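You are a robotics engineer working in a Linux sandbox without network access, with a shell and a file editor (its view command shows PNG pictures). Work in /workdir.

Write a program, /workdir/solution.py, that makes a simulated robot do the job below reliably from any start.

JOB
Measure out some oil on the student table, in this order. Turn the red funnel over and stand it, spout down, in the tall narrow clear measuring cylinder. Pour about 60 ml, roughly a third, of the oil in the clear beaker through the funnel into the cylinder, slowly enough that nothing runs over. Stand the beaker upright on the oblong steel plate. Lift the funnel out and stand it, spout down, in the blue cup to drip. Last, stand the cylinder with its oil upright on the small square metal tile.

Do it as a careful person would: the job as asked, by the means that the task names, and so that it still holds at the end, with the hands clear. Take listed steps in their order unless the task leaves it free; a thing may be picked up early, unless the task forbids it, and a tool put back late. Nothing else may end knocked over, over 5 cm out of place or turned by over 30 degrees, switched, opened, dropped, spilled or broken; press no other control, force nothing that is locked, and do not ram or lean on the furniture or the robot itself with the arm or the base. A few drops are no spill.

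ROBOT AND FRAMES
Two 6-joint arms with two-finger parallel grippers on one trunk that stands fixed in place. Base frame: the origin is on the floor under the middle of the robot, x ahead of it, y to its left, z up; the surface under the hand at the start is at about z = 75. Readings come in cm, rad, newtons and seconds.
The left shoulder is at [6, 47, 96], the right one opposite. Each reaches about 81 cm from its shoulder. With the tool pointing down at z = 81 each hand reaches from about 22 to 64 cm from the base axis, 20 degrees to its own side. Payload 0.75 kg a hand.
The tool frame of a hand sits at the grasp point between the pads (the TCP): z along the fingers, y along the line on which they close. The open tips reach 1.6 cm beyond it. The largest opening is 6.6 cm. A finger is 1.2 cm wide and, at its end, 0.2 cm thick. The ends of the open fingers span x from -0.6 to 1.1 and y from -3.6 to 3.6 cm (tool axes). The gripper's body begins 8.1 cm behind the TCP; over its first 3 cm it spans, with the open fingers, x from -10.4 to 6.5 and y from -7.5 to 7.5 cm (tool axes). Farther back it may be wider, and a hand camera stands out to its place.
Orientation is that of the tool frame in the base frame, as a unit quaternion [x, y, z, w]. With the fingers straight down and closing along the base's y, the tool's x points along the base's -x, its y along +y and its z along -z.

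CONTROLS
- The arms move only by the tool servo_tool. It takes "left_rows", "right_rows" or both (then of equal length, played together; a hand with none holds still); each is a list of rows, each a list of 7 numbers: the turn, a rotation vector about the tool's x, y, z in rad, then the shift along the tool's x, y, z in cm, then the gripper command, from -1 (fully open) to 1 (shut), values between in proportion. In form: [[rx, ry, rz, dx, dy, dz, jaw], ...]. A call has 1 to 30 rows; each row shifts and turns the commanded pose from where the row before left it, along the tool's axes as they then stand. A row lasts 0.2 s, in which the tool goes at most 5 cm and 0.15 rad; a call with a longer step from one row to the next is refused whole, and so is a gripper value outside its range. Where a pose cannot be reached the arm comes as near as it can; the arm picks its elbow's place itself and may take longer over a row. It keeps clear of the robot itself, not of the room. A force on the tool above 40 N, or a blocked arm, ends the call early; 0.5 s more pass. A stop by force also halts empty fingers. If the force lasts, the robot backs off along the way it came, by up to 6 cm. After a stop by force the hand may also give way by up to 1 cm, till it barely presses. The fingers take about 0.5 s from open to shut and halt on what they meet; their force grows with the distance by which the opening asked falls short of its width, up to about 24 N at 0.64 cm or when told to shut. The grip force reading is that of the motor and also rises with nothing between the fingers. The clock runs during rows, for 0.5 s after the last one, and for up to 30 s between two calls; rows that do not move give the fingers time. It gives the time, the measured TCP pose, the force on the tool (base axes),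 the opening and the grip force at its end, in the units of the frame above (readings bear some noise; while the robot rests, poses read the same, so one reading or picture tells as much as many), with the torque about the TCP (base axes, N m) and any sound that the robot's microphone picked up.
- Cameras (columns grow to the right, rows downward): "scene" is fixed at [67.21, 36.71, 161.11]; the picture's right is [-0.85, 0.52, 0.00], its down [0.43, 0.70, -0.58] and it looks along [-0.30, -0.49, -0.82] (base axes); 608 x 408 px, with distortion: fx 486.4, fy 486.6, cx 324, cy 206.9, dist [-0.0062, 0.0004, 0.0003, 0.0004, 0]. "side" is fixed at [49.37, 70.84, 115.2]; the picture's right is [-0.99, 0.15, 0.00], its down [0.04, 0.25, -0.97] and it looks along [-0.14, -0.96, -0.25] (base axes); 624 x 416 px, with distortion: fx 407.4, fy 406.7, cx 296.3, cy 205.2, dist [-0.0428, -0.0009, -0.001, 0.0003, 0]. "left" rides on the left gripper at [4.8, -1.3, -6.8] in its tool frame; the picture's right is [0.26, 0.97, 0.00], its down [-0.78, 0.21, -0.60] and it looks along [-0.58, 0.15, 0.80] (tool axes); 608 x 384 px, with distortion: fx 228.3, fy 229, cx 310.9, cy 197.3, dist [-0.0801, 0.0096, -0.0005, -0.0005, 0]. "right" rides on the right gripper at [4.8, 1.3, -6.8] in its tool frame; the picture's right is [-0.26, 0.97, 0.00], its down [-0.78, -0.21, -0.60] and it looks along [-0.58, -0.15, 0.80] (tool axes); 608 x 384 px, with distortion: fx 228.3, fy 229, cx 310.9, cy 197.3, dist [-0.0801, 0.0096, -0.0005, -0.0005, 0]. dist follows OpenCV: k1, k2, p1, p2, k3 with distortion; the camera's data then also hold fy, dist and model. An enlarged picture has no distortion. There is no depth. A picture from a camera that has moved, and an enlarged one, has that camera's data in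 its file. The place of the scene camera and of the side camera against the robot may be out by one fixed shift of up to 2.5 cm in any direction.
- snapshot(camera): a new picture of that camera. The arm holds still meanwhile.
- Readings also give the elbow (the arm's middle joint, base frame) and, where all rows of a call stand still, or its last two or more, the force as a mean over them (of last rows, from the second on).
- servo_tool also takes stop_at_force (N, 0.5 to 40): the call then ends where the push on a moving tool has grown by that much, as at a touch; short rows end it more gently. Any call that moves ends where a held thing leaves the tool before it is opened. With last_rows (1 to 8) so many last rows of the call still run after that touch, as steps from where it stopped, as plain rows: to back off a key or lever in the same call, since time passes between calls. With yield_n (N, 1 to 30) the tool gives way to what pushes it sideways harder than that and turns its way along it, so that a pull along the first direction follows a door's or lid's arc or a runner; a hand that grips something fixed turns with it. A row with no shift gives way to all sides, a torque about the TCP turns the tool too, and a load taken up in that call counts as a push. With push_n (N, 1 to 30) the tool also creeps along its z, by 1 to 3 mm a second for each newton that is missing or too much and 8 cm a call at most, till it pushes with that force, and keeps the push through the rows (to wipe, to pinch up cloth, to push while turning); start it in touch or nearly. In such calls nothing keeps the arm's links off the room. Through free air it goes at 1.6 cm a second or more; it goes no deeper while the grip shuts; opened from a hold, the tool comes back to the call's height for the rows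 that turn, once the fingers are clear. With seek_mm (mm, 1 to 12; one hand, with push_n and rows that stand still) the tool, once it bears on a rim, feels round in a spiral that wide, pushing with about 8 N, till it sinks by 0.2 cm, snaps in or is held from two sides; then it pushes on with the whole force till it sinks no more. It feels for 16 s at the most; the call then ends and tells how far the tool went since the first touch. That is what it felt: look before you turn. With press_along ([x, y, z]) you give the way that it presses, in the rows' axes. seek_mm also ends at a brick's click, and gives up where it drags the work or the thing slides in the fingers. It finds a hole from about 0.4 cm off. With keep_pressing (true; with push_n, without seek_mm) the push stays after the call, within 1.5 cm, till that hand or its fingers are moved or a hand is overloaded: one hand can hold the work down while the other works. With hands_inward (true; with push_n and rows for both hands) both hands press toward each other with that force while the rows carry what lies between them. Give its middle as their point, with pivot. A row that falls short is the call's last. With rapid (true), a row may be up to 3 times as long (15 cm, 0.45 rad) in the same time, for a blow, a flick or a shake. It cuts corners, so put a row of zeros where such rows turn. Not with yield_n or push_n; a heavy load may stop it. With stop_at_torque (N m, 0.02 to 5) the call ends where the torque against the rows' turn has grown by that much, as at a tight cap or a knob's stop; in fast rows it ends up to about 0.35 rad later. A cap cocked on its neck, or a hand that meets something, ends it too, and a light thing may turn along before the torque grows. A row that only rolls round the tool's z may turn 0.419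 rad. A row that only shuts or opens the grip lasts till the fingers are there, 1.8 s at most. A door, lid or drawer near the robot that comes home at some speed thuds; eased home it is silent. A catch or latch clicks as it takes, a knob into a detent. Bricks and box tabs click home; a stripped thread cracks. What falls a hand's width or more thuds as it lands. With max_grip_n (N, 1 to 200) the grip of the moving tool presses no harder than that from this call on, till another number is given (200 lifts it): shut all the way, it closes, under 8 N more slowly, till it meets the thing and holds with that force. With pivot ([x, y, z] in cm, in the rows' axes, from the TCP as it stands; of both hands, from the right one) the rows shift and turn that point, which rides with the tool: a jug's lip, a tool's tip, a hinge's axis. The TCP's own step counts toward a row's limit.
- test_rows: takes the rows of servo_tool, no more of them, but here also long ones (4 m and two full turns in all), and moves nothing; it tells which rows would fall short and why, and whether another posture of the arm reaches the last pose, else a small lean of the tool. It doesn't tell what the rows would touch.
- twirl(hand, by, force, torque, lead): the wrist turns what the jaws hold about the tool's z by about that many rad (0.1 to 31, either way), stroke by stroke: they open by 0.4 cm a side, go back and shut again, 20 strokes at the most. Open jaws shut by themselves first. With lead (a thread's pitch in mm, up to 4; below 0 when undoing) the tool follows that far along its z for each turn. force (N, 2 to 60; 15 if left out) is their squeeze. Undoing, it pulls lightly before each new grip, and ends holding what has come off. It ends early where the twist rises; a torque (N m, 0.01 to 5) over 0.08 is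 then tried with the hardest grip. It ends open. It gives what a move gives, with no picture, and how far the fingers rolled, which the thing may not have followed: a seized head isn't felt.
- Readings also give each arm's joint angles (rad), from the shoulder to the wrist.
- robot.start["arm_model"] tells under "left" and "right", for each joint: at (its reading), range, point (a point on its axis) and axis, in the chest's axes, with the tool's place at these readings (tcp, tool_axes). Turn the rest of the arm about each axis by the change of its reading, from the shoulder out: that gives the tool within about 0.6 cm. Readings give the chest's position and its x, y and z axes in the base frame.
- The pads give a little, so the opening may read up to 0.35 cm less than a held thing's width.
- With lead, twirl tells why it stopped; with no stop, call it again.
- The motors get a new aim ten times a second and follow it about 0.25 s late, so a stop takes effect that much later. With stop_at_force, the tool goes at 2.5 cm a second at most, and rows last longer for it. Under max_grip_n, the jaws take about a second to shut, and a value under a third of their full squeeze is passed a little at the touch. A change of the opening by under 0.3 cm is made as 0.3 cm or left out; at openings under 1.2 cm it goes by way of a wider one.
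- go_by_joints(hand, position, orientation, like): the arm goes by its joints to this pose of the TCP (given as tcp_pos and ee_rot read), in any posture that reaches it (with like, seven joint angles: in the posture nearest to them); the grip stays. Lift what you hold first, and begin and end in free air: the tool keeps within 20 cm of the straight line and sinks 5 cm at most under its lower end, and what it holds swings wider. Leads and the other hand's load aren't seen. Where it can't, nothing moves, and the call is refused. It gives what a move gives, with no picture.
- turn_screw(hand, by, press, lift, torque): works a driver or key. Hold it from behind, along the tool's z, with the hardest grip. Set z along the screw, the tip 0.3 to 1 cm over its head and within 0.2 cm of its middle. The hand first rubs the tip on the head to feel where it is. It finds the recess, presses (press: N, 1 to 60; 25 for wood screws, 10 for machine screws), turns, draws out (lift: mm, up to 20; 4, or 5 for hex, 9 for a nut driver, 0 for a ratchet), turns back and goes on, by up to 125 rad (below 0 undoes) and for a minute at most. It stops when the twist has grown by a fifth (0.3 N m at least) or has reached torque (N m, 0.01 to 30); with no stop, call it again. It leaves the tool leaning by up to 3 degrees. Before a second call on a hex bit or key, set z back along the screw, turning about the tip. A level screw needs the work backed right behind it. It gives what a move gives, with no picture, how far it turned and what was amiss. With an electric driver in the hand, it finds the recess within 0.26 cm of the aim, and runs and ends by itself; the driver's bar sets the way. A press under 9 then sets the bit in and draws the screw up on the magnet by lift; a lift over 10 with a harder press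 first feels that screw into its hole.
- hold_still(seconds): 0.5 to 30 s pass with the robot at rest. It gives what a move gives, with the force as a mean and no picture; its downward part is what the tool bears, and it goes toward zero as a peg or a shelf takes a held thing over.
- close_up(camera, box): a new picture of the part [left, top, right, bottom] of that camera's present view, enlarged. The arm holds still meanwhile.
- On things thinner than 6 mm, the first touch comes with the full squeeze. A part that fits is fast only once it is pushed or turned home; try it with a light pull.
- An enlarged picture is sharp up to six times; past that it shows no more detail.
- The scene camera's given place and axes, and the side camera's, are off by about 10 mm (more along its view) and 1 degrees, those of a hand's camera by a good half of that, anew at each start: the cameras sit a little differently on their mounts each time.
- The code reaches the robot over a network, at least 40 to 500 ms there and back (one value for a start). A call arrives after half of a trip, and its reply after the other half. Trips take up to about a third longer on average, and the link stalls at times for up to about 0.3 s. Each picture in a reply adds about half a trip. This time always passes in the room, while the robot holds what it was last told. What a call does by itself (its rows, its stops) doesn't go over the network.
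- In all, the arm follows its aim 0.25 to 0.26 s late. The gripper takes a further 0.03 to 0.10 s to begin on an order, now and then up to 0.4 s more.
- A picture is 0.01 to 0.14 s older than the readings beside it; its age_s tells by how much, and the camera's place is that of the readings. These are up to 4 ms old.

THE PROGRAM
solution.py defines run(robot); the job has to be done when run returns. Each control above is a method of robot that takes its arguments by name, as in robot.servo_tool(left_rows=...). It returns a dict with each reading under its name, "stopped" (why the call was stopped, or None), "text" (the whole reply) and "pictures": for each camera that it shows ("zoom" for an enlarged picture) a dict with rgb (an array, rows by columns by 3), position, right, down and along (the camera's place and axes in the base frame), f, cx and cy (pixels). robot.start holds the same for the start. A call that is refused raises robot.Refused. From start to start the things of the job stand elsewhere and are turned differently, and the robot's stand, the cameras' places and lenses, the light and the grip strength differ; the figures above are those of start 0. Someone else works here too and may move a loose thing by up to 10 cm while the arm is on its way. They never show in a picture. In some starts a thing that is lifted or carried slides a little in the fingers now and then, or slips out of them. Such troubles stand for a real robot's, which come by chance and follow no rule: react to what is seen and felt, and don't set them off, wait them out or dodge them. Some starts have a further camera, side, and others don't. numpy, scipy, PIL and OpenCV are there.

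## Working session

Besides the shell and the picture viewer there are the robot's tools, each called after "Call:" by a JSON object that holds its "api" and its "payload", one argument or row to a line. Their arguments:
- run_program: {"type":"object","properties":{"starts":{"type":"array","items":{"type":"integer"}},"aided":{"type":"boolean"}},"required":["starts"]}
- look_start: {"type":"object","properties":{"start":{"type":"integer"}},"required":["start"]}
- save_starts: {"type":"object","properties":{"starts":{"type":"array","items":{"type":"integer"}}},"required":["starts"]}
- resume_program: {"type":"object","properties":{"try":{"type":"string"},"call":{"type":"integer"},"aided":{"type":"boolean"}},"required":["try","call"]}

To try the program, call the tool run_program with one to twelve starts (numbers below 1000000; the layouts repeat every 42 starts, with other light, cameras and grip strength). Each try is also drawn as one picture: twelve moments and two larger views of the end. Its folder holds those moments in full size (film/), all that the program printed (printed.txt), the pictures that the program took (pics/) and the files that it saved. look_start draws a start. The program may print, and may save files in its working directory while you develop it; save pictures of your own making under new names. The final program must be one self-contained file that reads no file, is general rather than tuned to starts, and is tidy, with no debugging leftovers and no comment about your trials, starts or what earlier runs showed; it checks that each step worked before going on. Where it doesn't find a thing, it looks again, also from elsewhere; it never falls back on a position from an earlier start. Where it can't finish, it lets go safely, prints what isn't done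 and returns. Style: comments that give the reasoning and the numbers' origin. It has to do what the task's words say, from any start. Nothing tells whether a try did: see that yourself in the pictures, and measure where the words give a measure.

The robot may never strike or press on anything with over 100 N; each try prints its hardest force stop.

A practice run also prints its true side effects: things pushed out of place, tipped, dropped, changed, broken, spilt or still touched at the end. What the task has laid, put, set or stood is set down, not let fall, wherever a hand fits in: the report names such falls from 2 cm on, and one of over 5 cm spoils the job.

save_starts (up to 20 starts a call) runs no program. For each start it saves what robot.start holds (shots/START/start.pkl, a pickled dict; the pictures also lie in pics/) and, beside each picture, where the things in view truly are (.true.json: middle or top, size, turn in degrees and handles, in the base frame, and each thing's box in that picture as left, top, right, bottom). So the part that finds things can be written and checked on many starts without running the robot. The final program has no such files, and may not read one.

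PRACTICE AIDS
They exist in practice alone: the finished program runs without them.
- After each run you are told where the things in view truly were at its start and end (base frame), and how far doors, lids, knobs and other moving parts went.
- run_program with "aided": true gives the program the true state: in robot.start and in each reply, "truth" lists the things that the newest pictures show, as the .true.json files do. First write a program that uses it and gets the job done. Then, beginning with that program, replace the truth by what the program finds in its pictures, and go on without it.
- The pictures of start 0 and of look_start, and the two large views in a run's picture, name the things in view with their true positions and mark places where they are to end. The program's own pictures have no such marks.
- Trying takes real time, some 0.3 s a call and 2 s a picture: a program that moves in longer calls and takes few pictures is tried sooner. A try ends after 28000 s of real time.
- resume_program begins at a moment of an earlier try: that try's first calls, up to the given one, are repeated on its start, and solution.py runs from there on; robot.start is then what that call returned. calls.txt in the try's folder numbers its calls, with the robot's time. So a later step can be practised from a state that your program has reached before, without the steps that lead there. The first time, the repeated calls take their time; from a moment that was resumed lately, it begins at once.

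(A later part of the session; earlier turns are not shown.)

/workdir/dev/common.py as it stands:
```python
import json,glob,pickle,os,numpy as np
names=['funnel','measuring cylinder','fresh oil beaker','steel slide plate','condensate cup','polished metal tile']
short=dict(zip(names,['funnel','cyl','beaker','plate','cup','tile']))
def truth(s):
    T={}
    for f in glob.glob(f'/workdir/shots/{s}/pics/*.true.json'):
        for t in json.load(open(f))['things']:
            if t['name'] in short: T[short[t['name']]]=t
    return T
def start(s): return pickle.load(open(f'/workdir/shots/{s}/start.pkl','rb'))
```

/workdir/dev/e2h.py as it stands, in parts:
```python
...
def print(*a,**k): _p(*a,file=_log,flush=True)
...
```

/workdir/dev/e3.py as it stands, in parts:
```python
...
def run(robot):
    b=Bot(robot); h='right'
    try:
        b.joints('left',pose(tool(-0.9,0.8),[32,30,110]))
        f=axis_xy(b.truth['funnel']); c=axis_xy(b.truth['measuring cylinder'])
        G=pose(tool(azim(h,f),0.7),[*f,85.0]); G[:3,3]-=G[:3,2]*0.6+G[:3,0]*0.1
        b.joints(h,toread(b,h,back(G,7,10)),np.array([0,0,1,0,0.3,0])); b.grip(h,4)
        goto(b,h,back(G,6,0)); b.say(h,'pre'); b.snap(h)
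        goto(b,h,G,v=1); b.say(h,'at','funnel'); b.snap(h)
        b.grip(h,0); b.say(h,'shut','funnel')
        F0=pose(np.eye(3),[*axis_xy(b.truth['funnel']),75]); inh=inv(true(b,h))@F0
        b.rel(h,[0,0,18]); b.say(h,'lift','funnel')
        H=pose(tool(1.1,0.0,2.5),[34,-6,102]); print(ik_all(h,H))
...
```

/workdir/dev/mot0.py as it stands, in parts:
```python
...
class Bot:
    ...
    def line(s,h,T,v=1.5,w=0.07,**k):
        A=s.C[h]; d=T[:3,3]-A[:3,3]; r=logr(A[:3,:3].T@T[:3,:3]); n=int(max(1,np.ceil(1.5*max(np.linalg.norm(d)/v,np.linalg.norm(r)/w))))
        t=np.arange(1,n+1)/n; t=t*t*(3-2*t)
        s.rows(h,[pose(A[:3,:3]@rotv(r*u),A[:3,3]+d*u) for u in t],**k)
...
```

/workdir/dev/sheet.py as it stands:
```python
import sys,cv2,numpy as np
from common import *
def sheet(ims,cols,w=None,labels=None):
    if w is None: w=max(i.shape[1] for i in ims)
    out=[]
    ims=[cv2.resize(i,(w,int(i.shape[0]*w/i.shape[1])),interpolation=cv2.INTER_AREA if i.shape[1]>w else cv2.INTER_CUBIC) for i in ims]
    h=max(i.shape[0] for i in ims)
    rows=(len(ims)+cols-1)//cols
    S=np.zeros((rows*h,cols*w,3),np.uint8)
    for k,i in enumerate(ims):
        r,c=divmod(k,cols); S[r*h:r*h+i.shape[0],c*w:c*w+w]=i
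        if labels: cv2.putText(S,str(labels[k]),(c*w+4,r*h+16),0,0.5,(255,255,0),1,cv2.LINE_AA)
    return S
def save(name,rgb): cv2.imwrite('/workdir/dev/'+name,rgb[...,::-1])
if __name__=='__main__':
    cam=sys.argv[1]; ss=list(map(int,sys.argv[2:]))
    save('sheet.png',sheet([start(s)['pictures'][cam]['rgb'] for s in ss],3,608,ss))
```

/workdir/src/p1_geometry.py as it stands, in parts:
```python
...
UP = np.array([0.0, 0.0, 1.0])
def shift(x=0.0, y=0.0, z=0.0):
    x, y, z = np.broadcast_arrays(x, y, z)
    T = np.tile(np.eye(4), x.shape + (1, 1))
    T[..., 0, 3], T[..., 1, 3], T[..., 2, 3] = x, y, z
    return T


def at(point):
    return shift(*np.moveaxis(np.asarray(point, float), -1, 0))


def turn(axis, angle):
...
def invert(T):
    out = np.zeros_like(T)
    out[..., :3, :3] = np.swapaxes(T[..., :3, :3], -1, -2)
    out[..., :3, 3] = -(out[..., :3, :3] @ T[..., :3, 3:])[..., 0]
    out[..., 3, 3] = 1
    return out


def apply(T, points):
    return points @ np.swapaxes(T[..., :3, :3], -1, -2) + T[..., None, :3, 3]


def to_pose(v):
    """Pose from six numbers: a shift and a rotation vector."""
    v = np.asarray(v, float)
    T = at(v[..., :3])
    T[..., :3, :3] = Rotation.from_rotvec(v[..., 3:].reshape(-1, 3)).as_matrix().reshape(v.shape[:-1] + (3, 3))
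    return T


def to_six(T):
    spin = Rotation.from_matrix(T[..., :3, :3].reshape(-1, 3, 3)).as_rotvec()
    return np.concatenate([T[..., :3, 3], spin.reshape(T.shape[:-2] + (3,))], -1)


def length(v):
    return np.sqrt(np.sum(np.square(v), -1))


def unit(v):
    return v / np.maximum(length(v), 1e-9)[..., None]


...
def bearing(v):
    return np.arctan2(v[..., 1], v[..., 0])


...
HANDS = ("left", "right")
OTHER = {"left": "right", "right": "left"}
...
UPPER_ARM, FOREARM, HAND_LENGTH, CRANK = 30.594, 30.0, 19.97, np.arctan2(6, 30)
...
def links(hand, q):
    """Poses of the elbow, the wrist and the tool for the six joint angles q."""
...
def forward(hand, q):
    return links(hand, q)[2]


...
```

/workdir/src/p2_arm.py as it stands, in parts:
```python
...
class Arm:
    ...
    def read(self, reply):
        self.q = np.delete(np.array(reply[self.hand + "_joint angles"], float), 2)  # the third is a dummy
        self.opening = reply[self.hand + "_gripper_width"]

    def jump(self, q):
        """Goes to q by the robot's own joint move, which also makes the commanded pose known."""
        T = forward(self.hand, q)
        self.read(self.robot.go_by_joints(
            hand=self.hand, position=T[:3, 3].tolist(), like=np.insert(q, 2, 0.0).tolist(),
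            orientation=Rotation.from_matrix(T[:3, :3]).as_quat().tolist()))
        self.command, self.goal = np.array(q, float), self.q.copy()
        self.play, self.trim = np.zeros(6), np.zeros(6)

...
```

View /workdir/dev/s1.png

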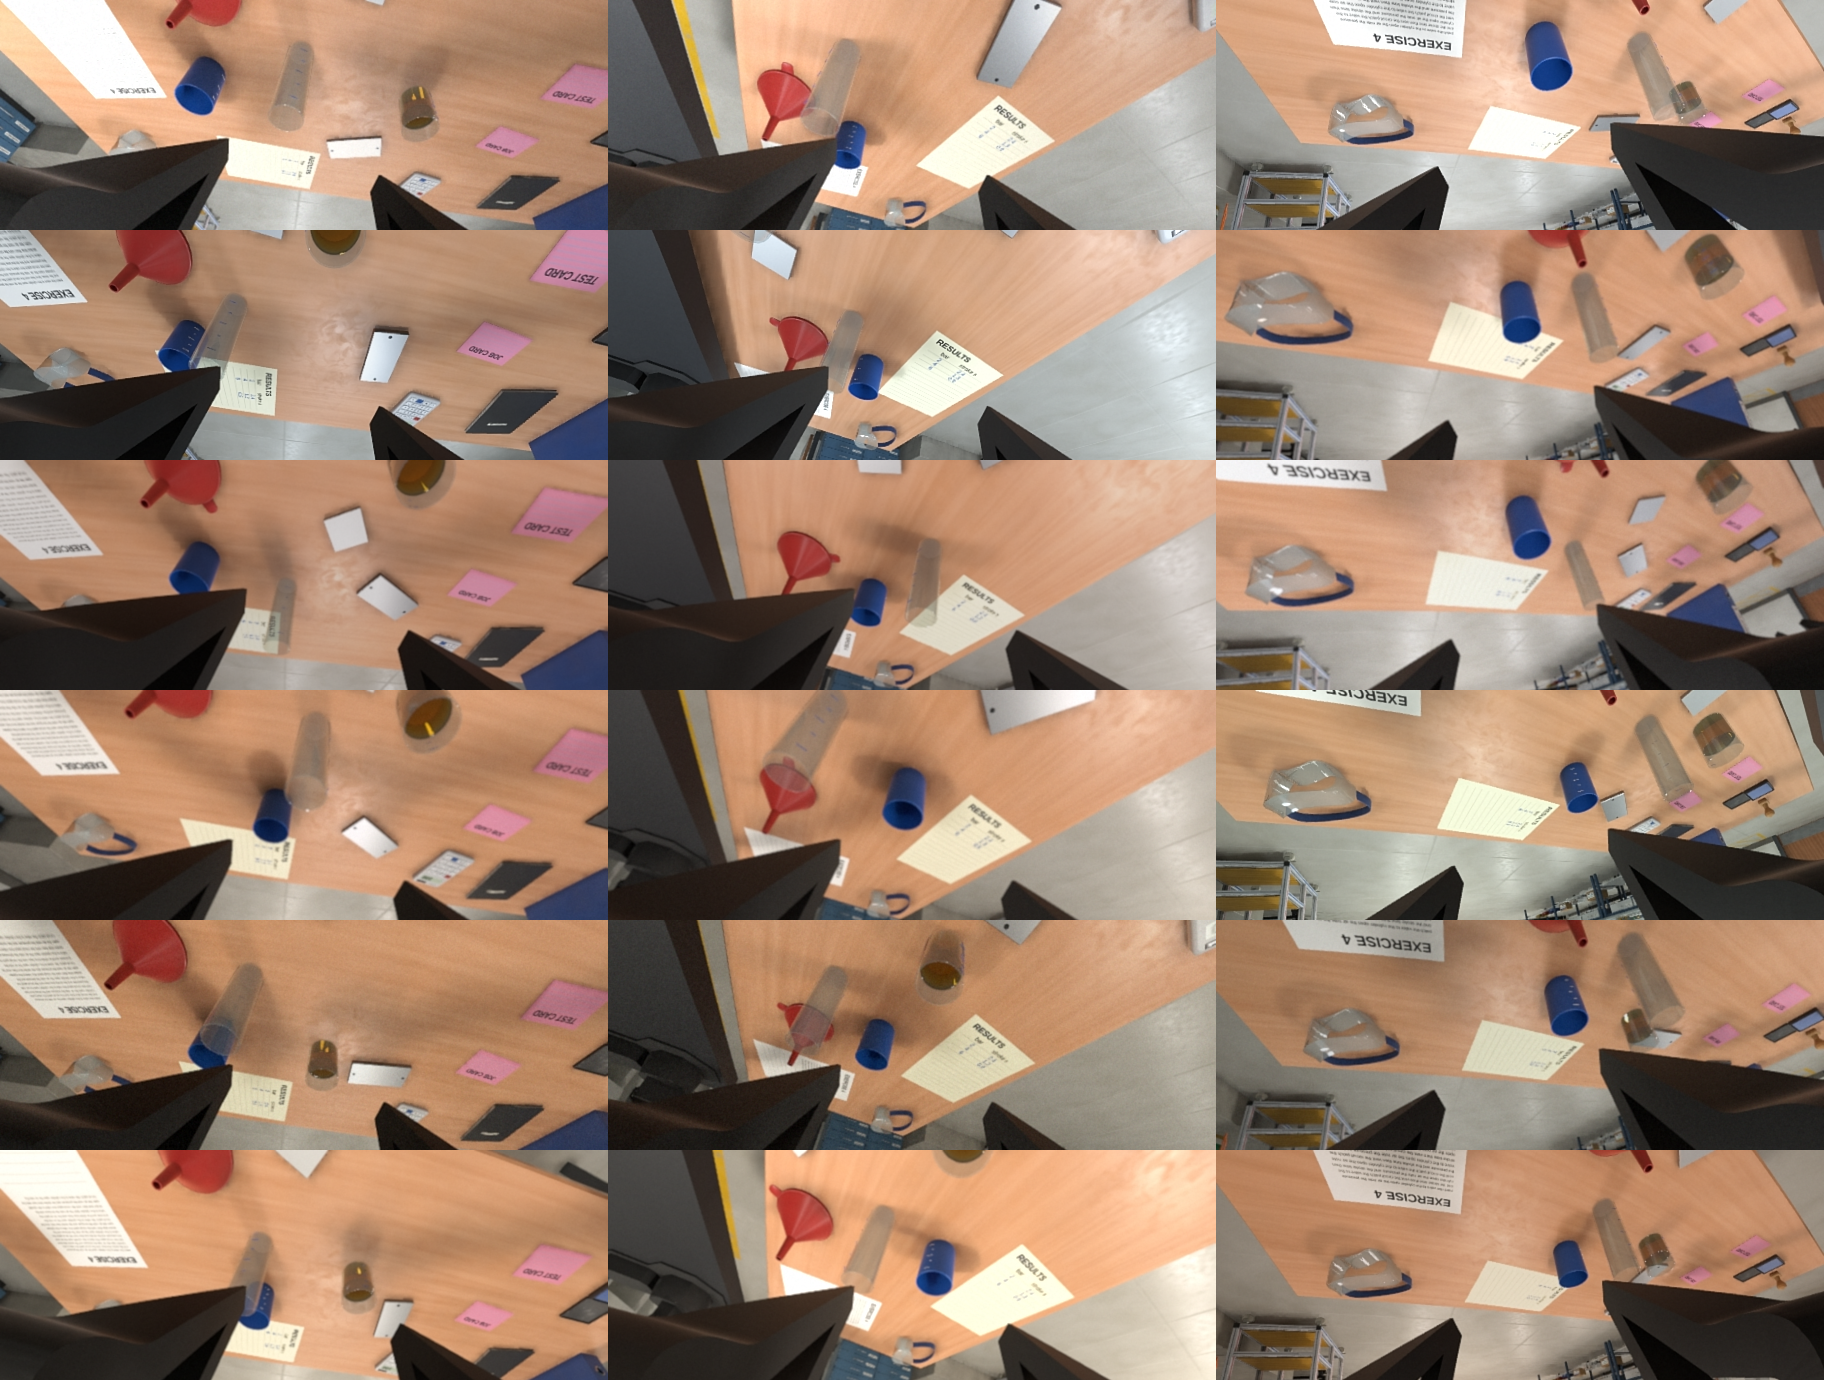

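```bash
cd /workdir/src; cat > p3_shapes.py <<'E'


# ---------------------------------------------------------------------------
# The things and the robot as shapes.  Sizes were measured on enlarged pictures.
# A thing's origin is the middle of its foot (the funnel's: of its mouth), z along its axis.
# ---------------------------------------------------------------------------

TABLE = 75.0
# Round things as (height, radius) along their axis.
PROFILE = {
    "funnel": np.array([[0.0, 5.73], [0.63, 5.68], [7.25, 0.8], [12.45, 0.57]]),
    "cylinder": np.array([[0.0, 2.16], [17.0, 2.57]]),
    "beaker": np.array([[0.0, 2.95], [9.0, 3.28]]),
    "cup": np.array([[0.0, 3.25], [9.0, 3.52]]),
}
# Flat things as half length, half width and thickness.
SLAB = {"plate": (7.0, 3.5, 1.2), "tile": (3.2, 3.2, 0.9)}
THINGS = (*PROFILE, *SLAB)
TAB_MIDDLE = 6.8  # the funnel's 2 x 2 cm tab lies in the plane of its mouth

# Each kind of outline is an edge in one mix of red, green and blue, higher inside the thing.  The
# "red" and "grey" mixes are zero on the orange wood, lit or shaded, so shadows make no edges in them.
TINTS = {"red": (1.0, -1.4, 0.0), "blue": (-0.6, 0.0, 0.6), "grey": (-1.0, 0.0, 1.7),
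         "oil": (0.0, -0.2, -0.5), "black": (-0.15, -0.15, -0.15)}
TINT = {name: index for index, name in enumerate(TINTS)}


def radius(name, height):
    return np.interp(height, *PROFILE[name].T)


def ring(r, z, angles):
    """Points on a circle about the axis, with their tangents."""
    cos, sin = np.cos(angles), np.sin(angles)
    return np.stack([r * cos, r * sin, z + 0 * cos], -1), np.stack([-sin, cos, 0 * cos], -1)


def frustum_outline(low, high, eye, counts, tint):
    """The outline of a cut cone seen from eye, with so many points on its low rim, each flank and its high rim.

    Gives points, directions (the inside lies to their right in the picture), tints and whether
    each point is on the outline.
    """
    (z0, r0), (z1, r1) = low, high
    toward = bearing(eye)[..., None]
    graze = ((r0 + (r1 - r0) * (eye[..., 2] - z0) / (z1 - z0)) / np.maximum(length(eye[..., :2]), 1e-6))[..., None]
    parts = []
    for side in (1, -1):
        angle = toward + side * np.arccos(np.clip(graze, -1, 1))
        a, b = ring(r0, z0, angle)[0], ring(r1, z1, angle)[0]
        points = a + ((np.arange(counts[1]) + 0.5) / max(counts[1], 1))[:, None] * (b - a)
        parts.append((points, -side * unit(b - a) + 0 * points, (np.abs(graze) < 1) & (points[..., 0] < np.inf)))
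    for z, r, count, outward in ((z0, r0, counts[0], -1), (z1, r1, counts[2], 1)):
        angles = 2 * np.pi * (np.arange(count) + 0.5) / max(count, 1)
        points, tangents = ring(r, z, toward + angles)
        end_seen = (eye[..., 2:] - z) * outward > 0
        parts.append((points, tangents * np.where(end_seen, -outward, outward)[..., None],
                      (np.cos(angles) > graze) != end_seen))
    points, directions, shown = (np.concatenate(p, eye.ndim - 1) for p in zip(*parts))
    return points, directions, np.full(shown.shape, TINT[tint]), shown


def polyline_outline(corners, counts, eye, tint):
    """Outline points along straight edges, for the same use as frustum_outline."""
    points, directions = [], []
    for a, b, count in zip(corners[:-1], corners[1:], counts):
        points.append(a + ((np.arange(count) + 1) / (count + 1))[:, None] * (b - a))
        directions.append(np.tile(unit(b - a), (count, 1)))
    points, directions = np.vstack(points), np.vstack(directions)
    shape = eye.shape[:-1] + points.shape
    return (np.broadcast_to(points, shape), np.broadcast_to(directions, shape),
            np.full(shape[:-1], TINT[tint]), np.ones(shape[:-1], bool))


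def finger_outline(opening, eye):
    """The edges of both V-shaped fingers that their own camera sees, in the tool frame."""
    parts = []
    for side in (1, -1):
        y = opening / 2
        corners = np.array([[-1.88, y + 0.44, -2.9], [-0.29, y, 1.6], [0.66, y, 1.6],
                            [0.67, y + 0.25, 1.6], [1.40, y + 1.71, -1.9]]) * [1, side, 1]
        parts.append(polyline_outline(corners[::-side], [16, 4, 0, 16][::-side], eye, "black"))
    return parts


def outline(name, eye, fill=0.0, density=1.0):
    """The outline of a thing seen from eye (in the thing's frame); fill is the height of its oil."""
    def counts(*numbers):
        return [int(np.ceil(n * density)) for n in numbers]

    if name == "fingers":
        parts = finger_outline(fill, eye)
    elif name in SLAB:
        a, b, top = SLAB[name]
        # The edges are rounded, so the top face seems to end a little below the top.
        corners = np.array([[a, b, 0], [a, -b, 0], [-a, -b, 0], [-a, b, 0], [a, b, 0]]) + (top - 0.13) * UP
        parts = [polyline_outline(corners, counts(10, 16 if a > b else 10) * 2, eye, "grey")]
    elif name == "funnel":
        mouth, band, neck, tip = PROFILE[name]
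        parts = [frustum_outline(mouth, band, eye, counts(44, 0, 44), "red"),
                 frustum_outline(band, neck, eye, counts(0, 12, 0), "red"),
                 frustum_outline(neck, tip, eye, counts(0, 8, 6), "red")]
    elif name == "cup":
        parts = [frustum_outline(*PROFILE[name], eye, counts(28, 12, 28), "blue")]
    elif fill < 1:
        parts = [frustum_outline(*PROFILE[name], eye, counts(24, 20, 24), "grey")]
    else:
        foot, rim = PROFILE[name]
        level = (fill, radius(name, fill))
        parts = [frustum_outline(foot, level, eye, counts(28, 2 * fill, 0), "oil"),
                 frustum_outline(level, rim, eye, counts(0, rim[0] - fill, 20), "grey")]
    return tuple(np.concatenate(p, eye.ndim - 1) for p in zip(*parts))


def gripper_spheres(opening):
    """Spheres (x, y, z, radius) that cover a hand, in its tool frame; the first ten are the fingers."""
    y = opening / 2
    finger = np.array([[0.15, y + 0.15, 1.2, 0.55], [0.1, y + 0.55, 0.0, 0.95], [-0.1, y + 1.1, -2.0, 1.5],
                       [-0.25, y + 1.7, -4.5, 2.2], [0.0, y + 2.0, -7.0, 2.5]])
    rail = [[0.0, y, -10.0, 2.5] for y in (-5.5, -1.8, 1.8, 5.5)]
    rest = [[4.6, -1.3, -8.5, 2.1], [4.6, 1.3, -8.5, 2.1], [-8.0, 0.0, -11.5, 3.3], [-4.0, 0.0, -11.5, 3.3],
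            [0.0, 0.0, -13.5, 3.7], [0.0, 0.0, -17.0, 3.7]]
    return np.vstack([finger, finger * [1, -1, 1, 1], rail, rest])


def moved_spheres(T, spheres):
    centres = apply(T, spheres[:, :3])
    return np.concatenate([centres, np.broadcast_to(spheres[:, 3:], centres.shape[:-1] + (1,))], -1)


def arm_spheres(hand, q, opening):
    """Spheres that cover the hand, the forearm and the upper arm, in the base frame."""
    elbow, wrist, tool = links(hand, q)
    forearm = np.array([[0, 0, -z, 3.8] for z in np.linspace(0, FOREARM, 7)])
    upper = np.array([[0, 0, -z, 5.0] for z in np.linspace(6, UPPER_ARM, 4)])
    return np.concatenate([moved_spheres(tool, gripper_spheres(opening)), moved_spheres(wrist, forearm),
                           moved_spheres(elbow, upper)], -2)


def distance_to(name, points):
    """About how far points (in the thing's frame) lie outside it, as if it were solid."""
    if name in SLAB:
        a, b, top = SLAB[name]
        out = np.abs(points - top / 2 * UP) - [a, b, top / 2]
        return length(np.maximum(out, 0)) + np.minimum(out.max(-1), 0)
    z, profile = points[..., 2], PROFILE[name]
    side = length(points[..., :2]) - radius(name, z)
    if name == "funnel":
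        side = side * 0.81  # the cosine of the cone's 36 degrees
    end = np.maximum(-z, z - profile[-1, 0])
    return np.hypot(np.maximum(side, 0), np.maximum(end, 0)) + np.minimum(np.maximum(side, end), 0)
E
cat > p4_vision.py <<'E'


# ---------------------------------------------------------------------------
# Seeing: outlines are fitted to edges in the hand cameras' pictures
# ---------------------------------------------------------------------------

def camera_pose(picture):
    u, _, v = np.linalg.svd(np.column_stack([picture["right"], picture["down"], picture["along"]]))
    T = at(picture["position"])
    T[:3, :3] = u @ v
    return T


def sample(image, pixels):
    """Values of a picture at pixel positions (any shape, two numbers each), interpolated."""
    flat = pixels.reshape(-1, pixels.shape[-2], 2).astype(np.float32)
    values = cv2.remap(image, flat[..., 0], flat[..., 1], cv2.INTER_LINEAR, borderMode=cv2.BORDER_CONSTANT)
    return values.reshape(pixels.shape[:-1] + image.shape[2:])


class View:
    """A picture from a hand's camera, with the readings that belong to it."""

    # Change of tint per pixel, as a share of the local brightness, that counts as a clear edge;
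    # the grain of the wood and of the cameras stays under a third of it.
    CLEAR_EDGE = 0.045

    def __init__(self, hand, picture, q, openings, mount):
        self.hand, self.q, self.openings = hand, q, openings
        # The arm may have crept a little since its joints were read; the picture's own pose tells.
        self.creep = invert(forward(hand, q[hand])) @ camera_pose(picture) @ invert(mount)
        self.focal = np.array([picture["f"], picture.get("fy", picture["f"])])
        self.centre = np.array([picture["cx"], picture["cy"]])
        self.distortion = picture.get("dist", np.zeros(5))
        self.rgb = np.asarray(picture["rgb"], np.float32)
        self.brightness = cv2.GaussianBlur(self.rgb.mean(2), (0, 0), 4) + 30
        black = cv2.GaussianBlur(self.rgb.max(2), (0, 0), 1) < 42
        self.clear = 1 - cv2.dilate(black.astype(np.float32), np.ones((3, 3)))
        self.cache = {}

    def project(self, points):
        """Pixels of points given in the camera's frame."""
        xy = points[..., :2] / np.maximum(points[..., 2:], 0.1)
        x, y = xy[..., 0], xy[..., 1]
        r2 = np.minimum(x * x + y * y, 4.0)
        k1, k2, p1, p2, k3 = self.distortion
        gain = 1 + r2 * (k1 + r2 * (k2 + r2 * k3))
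        return np.stack([x * gain + 2 * p1 * x * y + p2 * (r2 + 2 * x * x),
                         y * gain + 2 * p2 * x * y + p1 * (r2 + 2 * y * y)], -1) * self.focal + self.centre

    def inside(self, pixels):
        return np.all((pixels > 3) & (pixels < np.array(self.rgb.shape[1::-1]) - 4), -1)

    def trace(self, T, points, directions):
        """Pixels and inward normals of an outline whose thing has the pose T in the camera's frame."""
        pixels = self.project(apply(T, points))
        along = unit(self.project(apply(T, points + 0.01 * directions)) - pixels)
        return pixels, np.stack([-along[..., 1], along[..., 0]], -1)

    def gradient(self, tint):
        """Slope of a tint over the picture, in units of a clear edge."""
        if tint not in self.cache:
            mix = cv2.GaussianBlur(self.rgb @ np.float32(list(TINTS.values())[tint]), (0, 0), 0.9)
            slope = np.dstack([cv2.Sobel(mix, -1, 1, 0), cv2.Sobel(mix, -1, 0, 1)]) / 8
            self.cache[tint] = slope / (self.CLEAR_EDGE * self.brightness[..., None])
        return self.cache[tint]

    def edge_field(self, tint, blur):
        """Edge directions, weak and strong edges counted alike, spread over blur pixels."""
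        blur = 1.5 ** round(np.log(blur) / np.log(1.5))
        if (tint, blur) not in self.cache:
            slope = self.gradient(tint)
            size = length(slope)
            # Each edge is scaled by its own peak, so a strong one gets no wider than a weak one.
            field = slope / np.maximum(cv2.dilate(size, np.ones((7, 7))), 1)[..., None]
            if tint != TINT["black"]:
                field = field * self.clear[..., None]
            self.cache[tint, blur] = cv2.GaussianBlur(field, (0, 0), blur) * np.float32(np.hypot(1, blur / 1.4))
        return self.cache[tint, blur]

    def support(self, pixels, normals, tints, blur):
        """For each outline point, about 1 where an edge of its tint runs the right way through it."""
        total = np.zeros(pixels.shape[:-1], np.float32)
        tints = tints.reshape(-1, tints.shape[-1])[0]
        for tint in np.unique(tints):
            of = tints == tint
            total[..., of] = np.sum(sample(self.edge_field(tint, blur), pixels[..., of, :]) * normals[..., of, :], -1)
        return total

    def nearest_edges(self, pixels, normals, tints, reach):
        """Offsets along the normals to the best edge within reach pixels, and whether there is one."""
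        steps = np.arange(-reach - 1, reach + 1.01, 0.5)
        lines = pixels[:, None] + steps[:, None] * normals[:, None]
        aside = np.stack([normals[:, 1], -normals[:, 0]], -1)[:, None]
        slope = np.zeros(lines.shape)
        for tint in np.unique(tints):
            of = tints == tint
            slope[of] = np.mean([sample(self.gradient(tint), (lines + k * aside)[of]) for k in (-1.5, 0, 1.5)], 0)
        across = np.sum(slope * normals[:, None], -1)
        before, here, after = across[:, :-2], across[:, 1:-1], across[:, 2:]
        # An edge is a peak of the slope that runs within 35 degrees of the outline.
        peak = (here >= before) & (here > after) & (here > 0.35) & (here > 0.82 * length(slope[:, 1:-1]))
        merit = peak * np.sqrt(np.abs(here)) * np.exp(-0.5 * (steps[1:-1] / reach) ** 2)
        best = np.arange(len(pixels)), merit.argmax(1)
        bend = np.minimum(before[best] - 2 * here[best] + after[best], -1e-9)
        return steps[1:-1][best[1]] + np.clip(0.25 * (before[best] - after[best]) / bend, -0.5, 0.5), peak[best]


class Fit:
    """The pose of one thing in one picture, from a guess T (camera frame) with the covariance spread."""

    def __init__(self, view, name, fill, T, spread, in_sight):
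        self.view, self.name, self.fill, self.guess, self.in_sight = view, name, fill, T, in_sight
        self.change, self.spread = np.zeros(6), spread
        self.seen = self.matched = 0
        self.share = 0.0  # of the outline, the part in sight
        if self.place():
            self.search(spread)
            self.refine(spread)

    @property
    def quality(self):
        """Of the outline in sight, the part that lies on edges."""
        return self.matched / (self.seen + 4)

    def place(self):
        """Lays the outline at the present estimate; False if too little of it is in sight."""
        T = self.guess @ to_pose(self.change)
        points, directions, tints, shown = outline(self.name, invert(T)[:3, 3], self.fill)
        pixels, normals = self.view.trace(T, points, directions)
        seen, shown = self.in_sight(T, points, shown)
        seen &= self.view.inside(pixels)
        self.seen, self.share = int(seen.sum()), seen.sum() / max(shown.sum(), 1)
        points, self.pixels, self.normals, self.tints = points[seen], pixels[seen], normals[seen], tints[seen]
        if self.seen < 12:
            return False
        nudged = self.guess @ to_pose(self.change + 1e-4 * np.eye(6))
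        self.motion = np.moveaxis(self.view.project(apply(nudged, points)) - self.pixels, 0, -1) / 1e-4
        self.across = np.einsum("ni,nij->nj", self.normals, self.motion)
        # The shapes are true to about 0.7 mm; seen from near that is more than a pixel.
        self.tolerance = max(1.0, 0.07 * self.view.focal[0] / np.median(apply(T, points)[:, 2]))
        return True

    def search(self, prior):
        """Tries poses all over the guess's spread on blurred edges, narrowing down round by round."""
        draws = np.random.default_rng(0).standard_normal((1500, 6))
        draws[0] = 0
        spread, stiffness = prior, np.linalg.inv(prior)
        for _ in range(4):
            scatter = np.sqrt(np.mean(np.sum(self.across @ spread * self.across, 1)))
            if scatter < self.tolerance:
                return
            blur = max(1.0, scatter / 6)
            steps = 1.3 * draws @ np.linalg.cholesky(spread).T
            pixels = self.pixels + np.einsum("nij,kj->kni", self.motion, steps)
            changes = self.change + steps
            score = self.view.support(pixels, self.normals, self.tints, blur).clip(-0.3, 1).mean(1)
            self.change = changes[np.argmax(score - 0.008 * np.sum(changes @ stiffness * changes, 1))]
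            spread = np.linalg.inv(np.linalg.inv(spread) + self.across.T @ self.across / (self.seen * blur ** 2))
            if not self.place():
                return

    def refine(self, prior):
        """Draws the outline onto the nearest edges by robust least squares."""
        stiffness = np.linalg.inv(prior)
        for reach in (4.0, 3.0, 2.0, 2.0):
            if not self.place():
                self.matched = 0
                return
            offsets, found = self.view.nearest_edges(self.pixels, self.normals, self.tints, reach * self.tolerance)
            step = np.zeros(6)
            for _ in range(3):
                misses = (offsets - self.across @ step) / self.tolerance
                # Neighbouring points share their errors, so six of them count as one of half a tolerance.
                weights = found / (1 + (3 * misses / reach) ** 2) / (6 * (0.5 * self.tolerance) ** 2)
                self.spread = np.linalg.inv(stiffness + self.across.T * weights @ self.across)
                step = self.spread @ (self.across.T @ (weights * offsets) - stiffness @ self.change)
            self.change = self.change + step
        self.hits = found & (np.abs(offsets - self.across @ step) < 1.3 * self.tolerance)
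        self.matched = int(self.hits.sum())


class World:
    """What is known of the arms' errors and of where the things are, as one Kalman filter.

    The hands truly lie up to 6 degrees from where they are read.  Steady offsets of the joints and
    of the arm's foot explain that to about 2 mm; the rest ("slack") changes with the posture.  Every
    outline that is fitted improves these together with the camera mounts and the things' poses.
    """

    SLACK = np.array([0.002, 0.003, 0.003, 0.005, 0.005, 0.005])
    DOUBT = {"joints": [0.012, 0.012, 0.015, 0.045, 0.045, 0.045], "slack": SLACK, "foot": [0.5, 0.5, 0.4],
             "mount": [0.4, 0.4, 0.7, 0.008, 0.008, 0.008]}

    def __init__(self, mounts):
        self.mounts = mounts
        self.index, doubts = {}, []
        for key, doubt in [((hand, part), doubt) for hand in HANDS for part, doubt in self.DOUBT.items()] \
                + [(name, np.ones(6)) for name in THINGS]:
            self.index[key] = np.arange(len(doubts), len(doubts) + len(doubt))
            doubts.extend(doubt)
        self.x, self.P = np.zeros(len(doubts)), np.diag(np.square(doubts))
        self.q = {}        # the joint readings that the slack belongs to
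        self.anchor = {}   # each thing's pose in the base frame or its holder's, which x then changes
        self.holder = {}
        self.fill = {"beaker": 5.5}

    # -- poses for a state x (or a stack of states) --

    def offsets(self, hand, x=None):
        x = self.x if x is None else x
        return x[..., self.index[hand, "joints"]] + x[..., self.index[hand, "slack"]]

    def foot(self, hand):
        return self.x[self.index[hand, "foot"]]

    def tool(self, hand, x=None, view=None):
        x = self.x if x is None else x
        q = (self.q if view is None else view.q)[hand]
        T = at(x[..., self.index[hand, "foot"]]) @ forward(hand, q + self.offsets(hand, x))
        return T @ view.creep if view is not None and view.hand == hand else T

    def camera(self, view, x=None):
        x = self.x if x is None else x
        return self.tool(view.hand, x, view) @ self.mounts[view.hand] @ to_pose(x[..., self.index[view.hand, "mount"]])

    def pose(self, name, x=None, view=None):
        x = self.x if x is None else x
        if name == "fingers":
            return self.tool(view.hand, x, view)
        T = self.anchor[name] @ to_pose(x[..., self.index[name]])
        return self.tool(self.holder[name], x, view) @ T if name in self.holder else T

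    def place(self, name):
        return self.pose(name)[:3, 3]

    def linearise(self, pose_of):
        """A pose that depends on the state, and how it changes with it (in its own frame)."""
        T = pose_of(self.x)
        return T, to_six(invert(T) @ pose_of(self.x + 1e-5 * np.eye(len(self.x)))).T / 1e-5

    # -- changes --

    def arm_at(self, hand, q):
        """Takes new readings; the farther the arm has gone, the less of its slack is still known."""
        keep = np.exp(-np.abs(q - self.q.get(hand, q)).max() / 0.5)
        i = self.index[hand, "slack"]
        self.x[i] *= keep
        self.P[i] *= keep
        self.P[:, i] *= keep
        self.P[i, i] += (1 - keep ** 2) * self.SLACK ** 2
        self.q[hand] = q

    def put(self, name, T, doubt):
        """Starts a thing afresh at the pose T."""
        i = self.index[name]
        self.anchor[name], self.x[i], self.P[i], self.P[:, i] = T, 0, 0, 0
        self.holder.pop(name, None)
        self.loosen(name, doubt)

    def loosen(self, name, doubt):
        i = self.index[name]
        self.P[i, i] += np.square(doubt)

    def hand_over(self, name, hand):
        """From now on the thing moves with that hand, or with none."""
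        def pose_of(x):
            return self.pose(name, x) if hand is None else invert(self.tool(hand, x)) @ self.pose(name, x)
        i, F = self.index[name], np.eye(len(self.x))
        self.anchor[name], F[i] = self.linearise(pose_of)
        self.x[i], self.P = 0, F @ self.P @ F.T
        self.holder.pop(name, None)
        if hand is not None:
            self.holder[name] = hand

    # -- pictures --

    def sight_test(self, view, name):
        """A function that tells which outline points of the thing nothing hides in this view."""
        camera, other = self.camera(view), OTHER[view.hand]
        to_tool = invert(self.tool(view.hand, view=view)) @ camera
        arm = arm_spheres(other, view.q[other] + self.offsets(other), view.openings[other])
        centres = apply(invert(camera), arm[:, :3] + self.foot(other))
        solids = [(n, invert(self.pose(n, view=view)) @ camera) for n in PROFILE
                  if n in self.anchor and n not in (name, "cylinder")]

        def in_sight(T, points, shown):
            if name == "fingers":
                return shown.copy(), shown
            points = apply(T, points)
            far, rays = length(points)[:, None], unit(points)

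            def along(distances, frame):
                return apply(frame, rays[:, None] * distances[..., None])

            if name == "funnel":  # where red lies before or behind red there is no edge
                shown = shown & (distance_to(name, along(far + np.linspace(-12, 12, 49), invert(T))).min(1) > -0.1)
            nearest = np.clip(rays @ centres.T, 0, far)
            seen = shown & (length(rays[:, None] * nearest[..., None] - centres) > arm[:, 3] + 0.2).all(1)
            for solid, frame in solids:
                middle = rays @ apply(invert(frame), 5 * UP[None])[0]
                distances = np.minimum(middle[:, None] + np.linspace(-8, 8, 25), far)
                seen &= distance_to(solid, along(distances, frame)).min(1) > 0.1
            # The camera's own fingers: two wedges that widen backward from their tips.
            x, y, z = np.moveaxis(along(np.minimum(np.linspace(3, 13, 41), far), to_tool), -1, 0)
            back, out = 1.6 - z, np.abs(y) - view.openings[view.hand] / 2
            seen &= ~((back > -0.15) & (x > -0.45 - 0.354 * back) & (x < 0.85 + 0.22 * back)
                      & (out > -0.12 + 0.097 * back) & (out < 0.45 + 0.5 * back)).any(1)
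            return seen, shown
        return in_sight

    def fit(self, view, name, doubt=0.0):
        """Fits the thing in this view, allowing for that much more doubt about its pose than the filter has."""
        T, H = self.linearise(lambda x: invert(self.camera(view, x)) @ self.pose(name, x, view))
        spread = H @ self.P @ H.T + np.diag(np.square(doubt + np.zeros(6)) + 1e-9)
        fill = view.openings[view.hand] if name == "fingers" else self.fill.get(name, 0.0)
        fit = Fit(view, name, fill, T, spread, self.sight_test(view, name))
        fit.H, fit.prior, fit.doubt = H, spread, doubt
        return fit

    def accept(self, fit):
        if np.any(fit.doubt):
            self.loosen(fit.name, fit.doubt)
        gain = self.P @ fit.H.T @ np.linalg.inv(fit.prior)
        self.x = self.x + gain @ fit.change
        self.P = self.P - gain @ (fit.prior - fit.spread) @ gain.T
        self.P = (self.P + self.P.T) / 2

    def scores(self, views, name, poses, blur):
        """For each of many poses of a thing, the support for its outline in each view and the points in it."""
        supports, counts = [], []
        for view in views:
            T = invert(self.camera(view)) @ poses
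            points, directions, tints, shown = outline(name, invert(T)[:, :3, 3], self.fill.get(name, 0.0), 0.4)
            pixels, normals = view.trace(T, points, directions)
            weight = shown * sample(view.clear, pixels) / shown.sum(1, keepdims=True)
            supports.append(np.sum(view.support(pixels, normals, tints, blur).clip(-0.3, 1) * weight, 1))
            counts.append(weight.sum(1))
        return np.array(supports), np.array(counts)
E
cat > ../dev/build.sh <<'E'
cd /workdir/src; cat p[0-9]*.py > /workdir/dev/lib.py
E
bash ../dev/build.sh; cd ../dev; cat > t1.py <<'E'
from lib import *
from sheet import *
np.set_printoptions(precision=2,suppress=True,linewidth=200)
LONG=dict(zip(['funnel','cylinder','beaker','plate','cup','tile'],names))
def tpose(n,t):
    T=shift(t['centre'][0],t['centre'][1],75)@turn(Z,np.radians(t['yaw']))
    return T@shift(x=-1.0) if n=='funnel' else T
def load(s):
    o,t,st=pickle.load(open(glob.glob(f'/workdir/runs/013_start{s}/data.pkl')[0],'rb'))
    q={h:qq for h,qq,_,_ in o[:2]}; mounts={h:invert(forward(h,qq))@camera_pose(p) for h,qq,_,p in o[:2]}
    V=[]
    for h,qq,w,p in o:
        q=dict(q); q[h]=qq; V.append(View(h,p,q,{'left':6.6,'right':6.6},mounts[h]))
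    return V,mounts,{n:tpose(n,t[LONG[n]]) for n in THINGS}
def paint(im,f,k=1):
    if f.seen<12: return
    for p,n,h in zip(f.pixels,f.normals,getattr(f,'hits',[0]*999)):
        a=tuple(np.round((p*k+(k-1)/2)*16).astype(int).tolist()); b=tuple(np.round(((p+2.5*n)*k+(k-1)/2)*16).astype(int).tolist())
        cv2.line(im,a,b,(0,255,0) if h else (255,0,255),1,cv2.LINE_AA,4)
if __name__=='__main__':
    import time
    V,m,T=load(int(sys.argv[1])); W=World(m); ims=[]
    for n in THINGS: W.put(n,T[n],[.05,.05,.02,.003,.003,.01])
    for v in V:
        for h in HANDS: W.arm_at(h,v.q[h])
        im=v.rgb.astype(np.uint8); o=''; t0=time.time()
        for n in ['fingers','funnel','cup','plate','tile','beaker','cylinder']:
            f=W.fit(v,n); o+=f' {n[:3]} {f.matched}/{f.seen}'
            if f.quality>0.5 and f.share>0.3: W.accept(f)
            paint(im,f)
        ims.append(im[:260]); print(v.hand[0],o,round(time.time()-t0,2))
    save('s1.png',sheet(ims,3,608))
E
python3 t1.py 101
```

```text
l  fin 7/72 fun 64/74 cup 29/29 pla 52/52 til 40/40 bea 35/54 cyl 29/35 0.14
r  fin 3/72 fun 44/44 cup 52/52 pla 0/0 til 28/28 bea 31/54 cyl 13/33 0.13
l  fin 14/72 fun 30/30 cup 52/52 pla 52/52 til 0/2 bea 32/52 cyl 40/64 0.1
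l  fin 7/72 fun 68/73 cup 36/39 pla 43/43 til 0/0 bea 0/0 cyl 45/62 0.11
l  fin 5/72 fun 59/59 cup 50/52 pla 52/52 til 0/0 bea 2/18 cyl 48/64 0.09
r  fin 7/72 fun 23/23 cup 52/52 pla 32/37 til 0/0 bea 44/54 cyl 15/64 0.1
r  fin 4/72 fun 47/59 cup 52/52 pla 51/52 til 40/40 bea 17/21 cyl 18/28 0.11
r  fin 2/72 fun 0/8 cup 52/52 pla 38/38 til 19/19 bea 40/50 cyl 25/64 0.09
```

View /workdir/dev/s1.png

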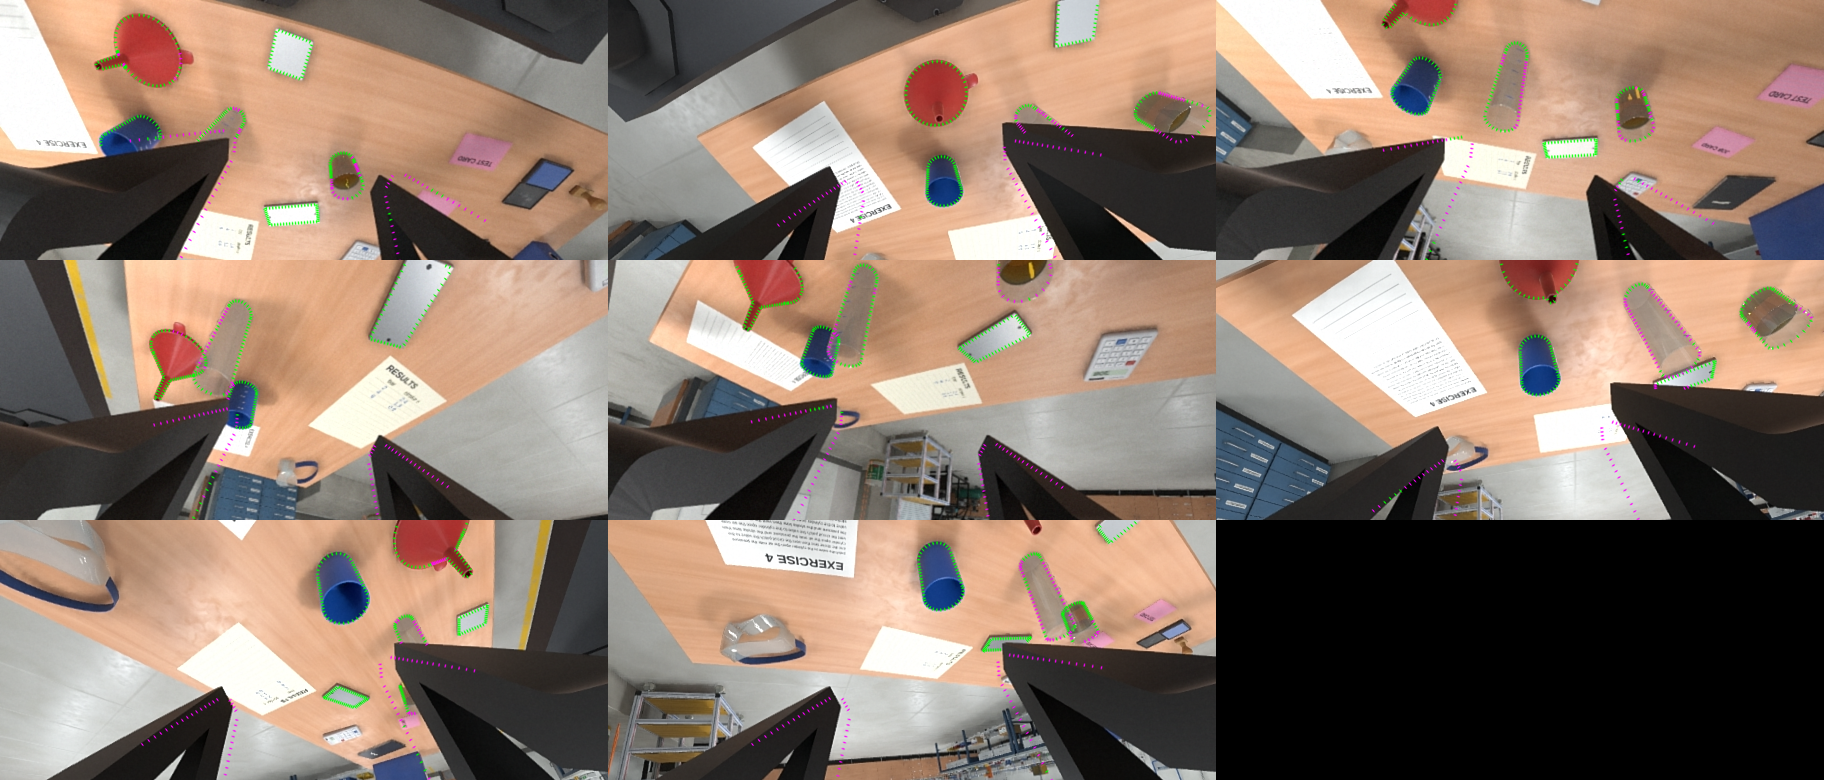

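```bash
cd /workdir/src; sed -i 's/corners\[::-side\], \[16, 4, 0, 16\]\[::-side\]/corners[::side], [16, 4, 0, 16][::side]/' p3_shapes.py; bash ../dev/build.sh; cd ../dev; cat > t2.py <<'E'
from t1 import *
prof={}; ims=[]
for s in range(100,112):
    V,m,T=load(s); W=World(m); o=''
    for n in THINGS: W.put(n,T[n],[.05,.05,.02,.003,.003,.01])
    for rep in range(2):
      for v in V:
        for h in HANDS: W.arm_at(h,v.q[h])
        for n in ['fingers','funnel','cup','plate','tile']:
            f=W.fit(v,n)
            if f.quality>0.5 and f.share>0.3: W.accept(f)
            if n=='fingers' and rep==0: o+=' %d'%f.matched
        if rep==0: continue
        for n in ['cylinder','beaker']:
            Tc=invert(W.camera(v))@W.pose(n); p,d,t,sh=outline(n,invert(Tc)[:3,3],W.fill.get(n,0)); seen,_=W.sight_test(v,n)(Tc,p,sh); u,nn=v.trace(Tc,p,d); seen&=v.inside(u)
            if seen.sum()<20: continue
            st=np.arange(-6,6.1,1); L=sample(v.rgb,u[seen][:,None]+st[:,None]*nn[seen][:,None])/sample(v.brightness,u[seen][None])[0][:,None,None]
            z=p[seen][:,2]
            for l,zz,tt in zip(L,z,t[seen]):
                if l[0,0]/l[0,2]>1.3: prof.setdefault((n,'foot' if zz==0 else 'rim' if zz==PROFILE[n][1,0] else 'flank%d'%tt),[]).append(l)
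    print(s,o,np.degrees(W.offsets('left')).round(1),np.degrees(W.offsets('right')).round(1))
for k,L in prof.items():
    L=np.array(L); print(k,len(L)); print((np.median(L-L[:,:1],0)*100).round().astype(int).T)
    D=L[:,8]-L[:,4]; N=L[:,3]-L[:,0]; good=length(N)<0.15; C=np.cov(N[good].T); mu=np.median(D,0); w=np.linalg.solve(C,mu); print('  lda',w/np.abs(w).max(),'snr',np.sqrt(mu@w).round(1), [(mu@np.array(t)/np.sqrt(np.array(t)@C@np.array(t))).round(1) for t in [(-1,0,1.7),(-1,0,1.2),(-1,0,1),(-1,0,.7),(-1,.4,.6),(0,-.2,-.5),(-1,-.3,.5),(-1,-1,-1)]])
E
python3 t2.py
```

```text
100  72 72 71 72 69 72 71 70 [-0.2 -0.2 -0.   1.8 -2.2 -0.3] [-0.  -0.1  0.4  0.3  0.1  2. ]
101  72 72 70 67 71 72 72 68 [ 1.  -0.1 -0.2 -2.8 -1.1 -0.8] [ 0.6  0.6 -0.4 -2.4 -0.3  3.8]
102  72 72 72 71 69 71 72 69 [-0.3 -0.2  0.   1.2 -0.3 -3.9] [ 1.   0.8 -0.4 -4.   2.6  0.9]
103  72 72 70 69 69 68 71 67 [-0.3  0.  -0.1  0.6 -0.  -1.9] [-0.4  0.6 -0.3  0.8  0.8 -2.8]
104  72 72 71 67 71 72 71 67 [ 0.   0.1 -0.2  0.1  0.8 -1.9] [-1.1  0.6 -0.9  3.2 -0.   1.8]
105  72 72 71 68 71 72 72 69 [ 0.1 -0.3 -0.2  0.   0.  -3.7] [-0.6 -0.1 -0.   1.7  0.6  2.3]
106  72 72 69 68 70 72 72 70 [ 0.5 -0.1  0.1 -1.4 -0.2  0.2] [-0.6 -0.4  0.7  3.3 -1.3 -2.3]
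107  72 72 72 69 69 72 72 69 [-0.3 -0.6  0.4  2.1 -1.7 -3.2] [-1.2  0.3 -0.3  3.2  3.3  5. ]
108  72 72 68 65 68 71 71 69 [-0.7 -0.1  0.2  1.9 -0.2 -0.4] [ 0.   0.4 -0.4 -2.4  3.   4.7]
109  72 69 69 71 71 72 72 70 [-0.4  0.4 -0.1  0.5  2.6 -0.5] [ 0.7  0.2 -0.1 -2.4  1.5 -3.9]
110  72 72 71 67 70 72 72 70 [-1.   0.1  0.3  3.4  1.5  0.6] [-0.1  0.2 -0.2 -0.2  0.2  1.1]
111  72 72 70 66 69 72 71 69 [-0.3  0.1 -0.3  1.  -0.1  0.2] [ 0.5 -0.  -0.6 -2.2  0.3  4.7]
('cylinder', 'flank2') 2867
[[  0   0   0  -1  -3  -7 -14 -21 -27 -29 -31 -31 -31]
 [  0   0   0   0  -1  -3  -7 -12 -15 -16 -16 -16 -16]
 [  0   0   0   0   0  -1  -4  -7  -8  -8  -8  -7  -7]]
  lda [-1.    0.7   0.01] snr 9.7 [np.float64(3.9), np.float64(6.9), np.float64(8.1), np.float64(9.1), np.float64(8.4), np.float64(4.1), np.float64(8.8), np.float64(6.3)]
('cylinder', 'foot') 970
[[  0  -1  -2  -3  -5 -10 -17 -23 -28 -30 -32 -33 -33]
 [  0  -1  -1  -2  -3  -6 -10 -13 -15 -16 -16 -17 -17]
 [  0   0  -1  -1  -2  -3  -5  -7  -7  -6  -6  -6  -6]]
  lda [-1.    0.21  0.63] snr 13.9 [np.float64(6.9), np.float64(11.6), np.float64(13.3), np.float64(13.6), np.float64(13.3), np.float64(3.2), np.float64(11.1), np.float64(6.1)]
('beaker', 'flank3') 1352
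[[  0   0  -1  -2  -5 -12 -21 -30 -39 -46 -50 -53 -55]
 [  0   0  -1  -1  -3  -8 -16 -24 -32 -38 -41 -43 -44]
 [  0   0   0   0  -1  -6 -12 -20 -28 -33 -35 -37 -37]]
  lda [-1.    0.63 -0.86] snr 11.5 [np.float64(-3.2), np.float64(1.4), np.float64(3.7), np.float64(7.1), np.float64(4.1), np.float64(10.6), np.float64(9.7), np.float64(11.2)]
('beaker', 'foot') 769
[[  0  -1  -1  -2  -4  -8 -17 -32 -46 -52 -55 -56 -57]
 [  0   0  -1  -2  -2  -5 -11 -23 -32 -36 -38 -40 -41]
 [  0   0  -1  -1  -2  -3  -9 -20 -28 -32 -33 -35 -36]]
  lda [-1.    0.91 -0.44] snr 16.3 [np.float64(-1.0), np.float64(5.7), np.float64(9.0), np.float64(13.1), np.float64(9.9), np.float64(12.1), np.float64(14.9), np.float64(14.1)]
('beaker', 'flank2') 480
[[  0   0  -1  -1  -3  -9 -16 -27 -38 -48 -55 -60 -62]
 [  0   0   0   0  -2  -5 -10 -17 -25 -32 -39 -43 -46]
 [  0   0   0   0   0  -2  -6 -11 -16 -23 -30 -34 -37]]
  lda [-1.    0.63 -0.14] snr 12.6 [np.float64(2.3), np.float64(6.6), np.float64(8.6), np.float64(11.0), np.float64(9.2), np.float64(7.9), np.float64(12.0), np.float64(10.3)]
('beaker', 'rim') 626
[[  0   0   0   0  -2  -5 -12 -16 -18 -18 -19 -19 -19]
 [  0   0   0   0   0  -2  -5  -8  -9  -9 -10 -10 -10]
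 [  0   0   0   1   1   1  -2  -4  -4  -5  -5  -5  -5]]
  lda [-1.    0.47 -0.02] snr 5.6 [np.float64(1.7), np.float64(3.2), np.float64(3.9), np.float64(4.9), np.float64(4.3), np.float64(2.9), np.float64(5.2), np.float64(4.3)]
('cylinder', 'rim') 487
[[  0   0   0   0  -1  -5 -10 -15 -17 -18 -18 -18 -18]
 [  0   0   0   0   0  -1  -5  -7  -8  -9  -9  -9  -9]
 [  0   0   0   1   1   1   0  -2  -3  -3  -3  -3  -3]]
  lda [-1.    0.39  0.19] snr 6.2 [np.float64(2.4), np.float64(4.0), np.float64(4.7), np.float64(5.6), np.float64(5.2), np.float64(2.4), np.float64(5.7), np.float64(4.1)]/workdir/dev/t2.py:20: RuntimeWarning: invalid value encountered in scalar divide
  if l[0,0]/l[0,2]>1.3: prof.setdefault((n,'foot' if zz==0 else 'rim' if zz==PROFILE[n][1,0] else 'flank%d'%tt),[]).append(l)
```

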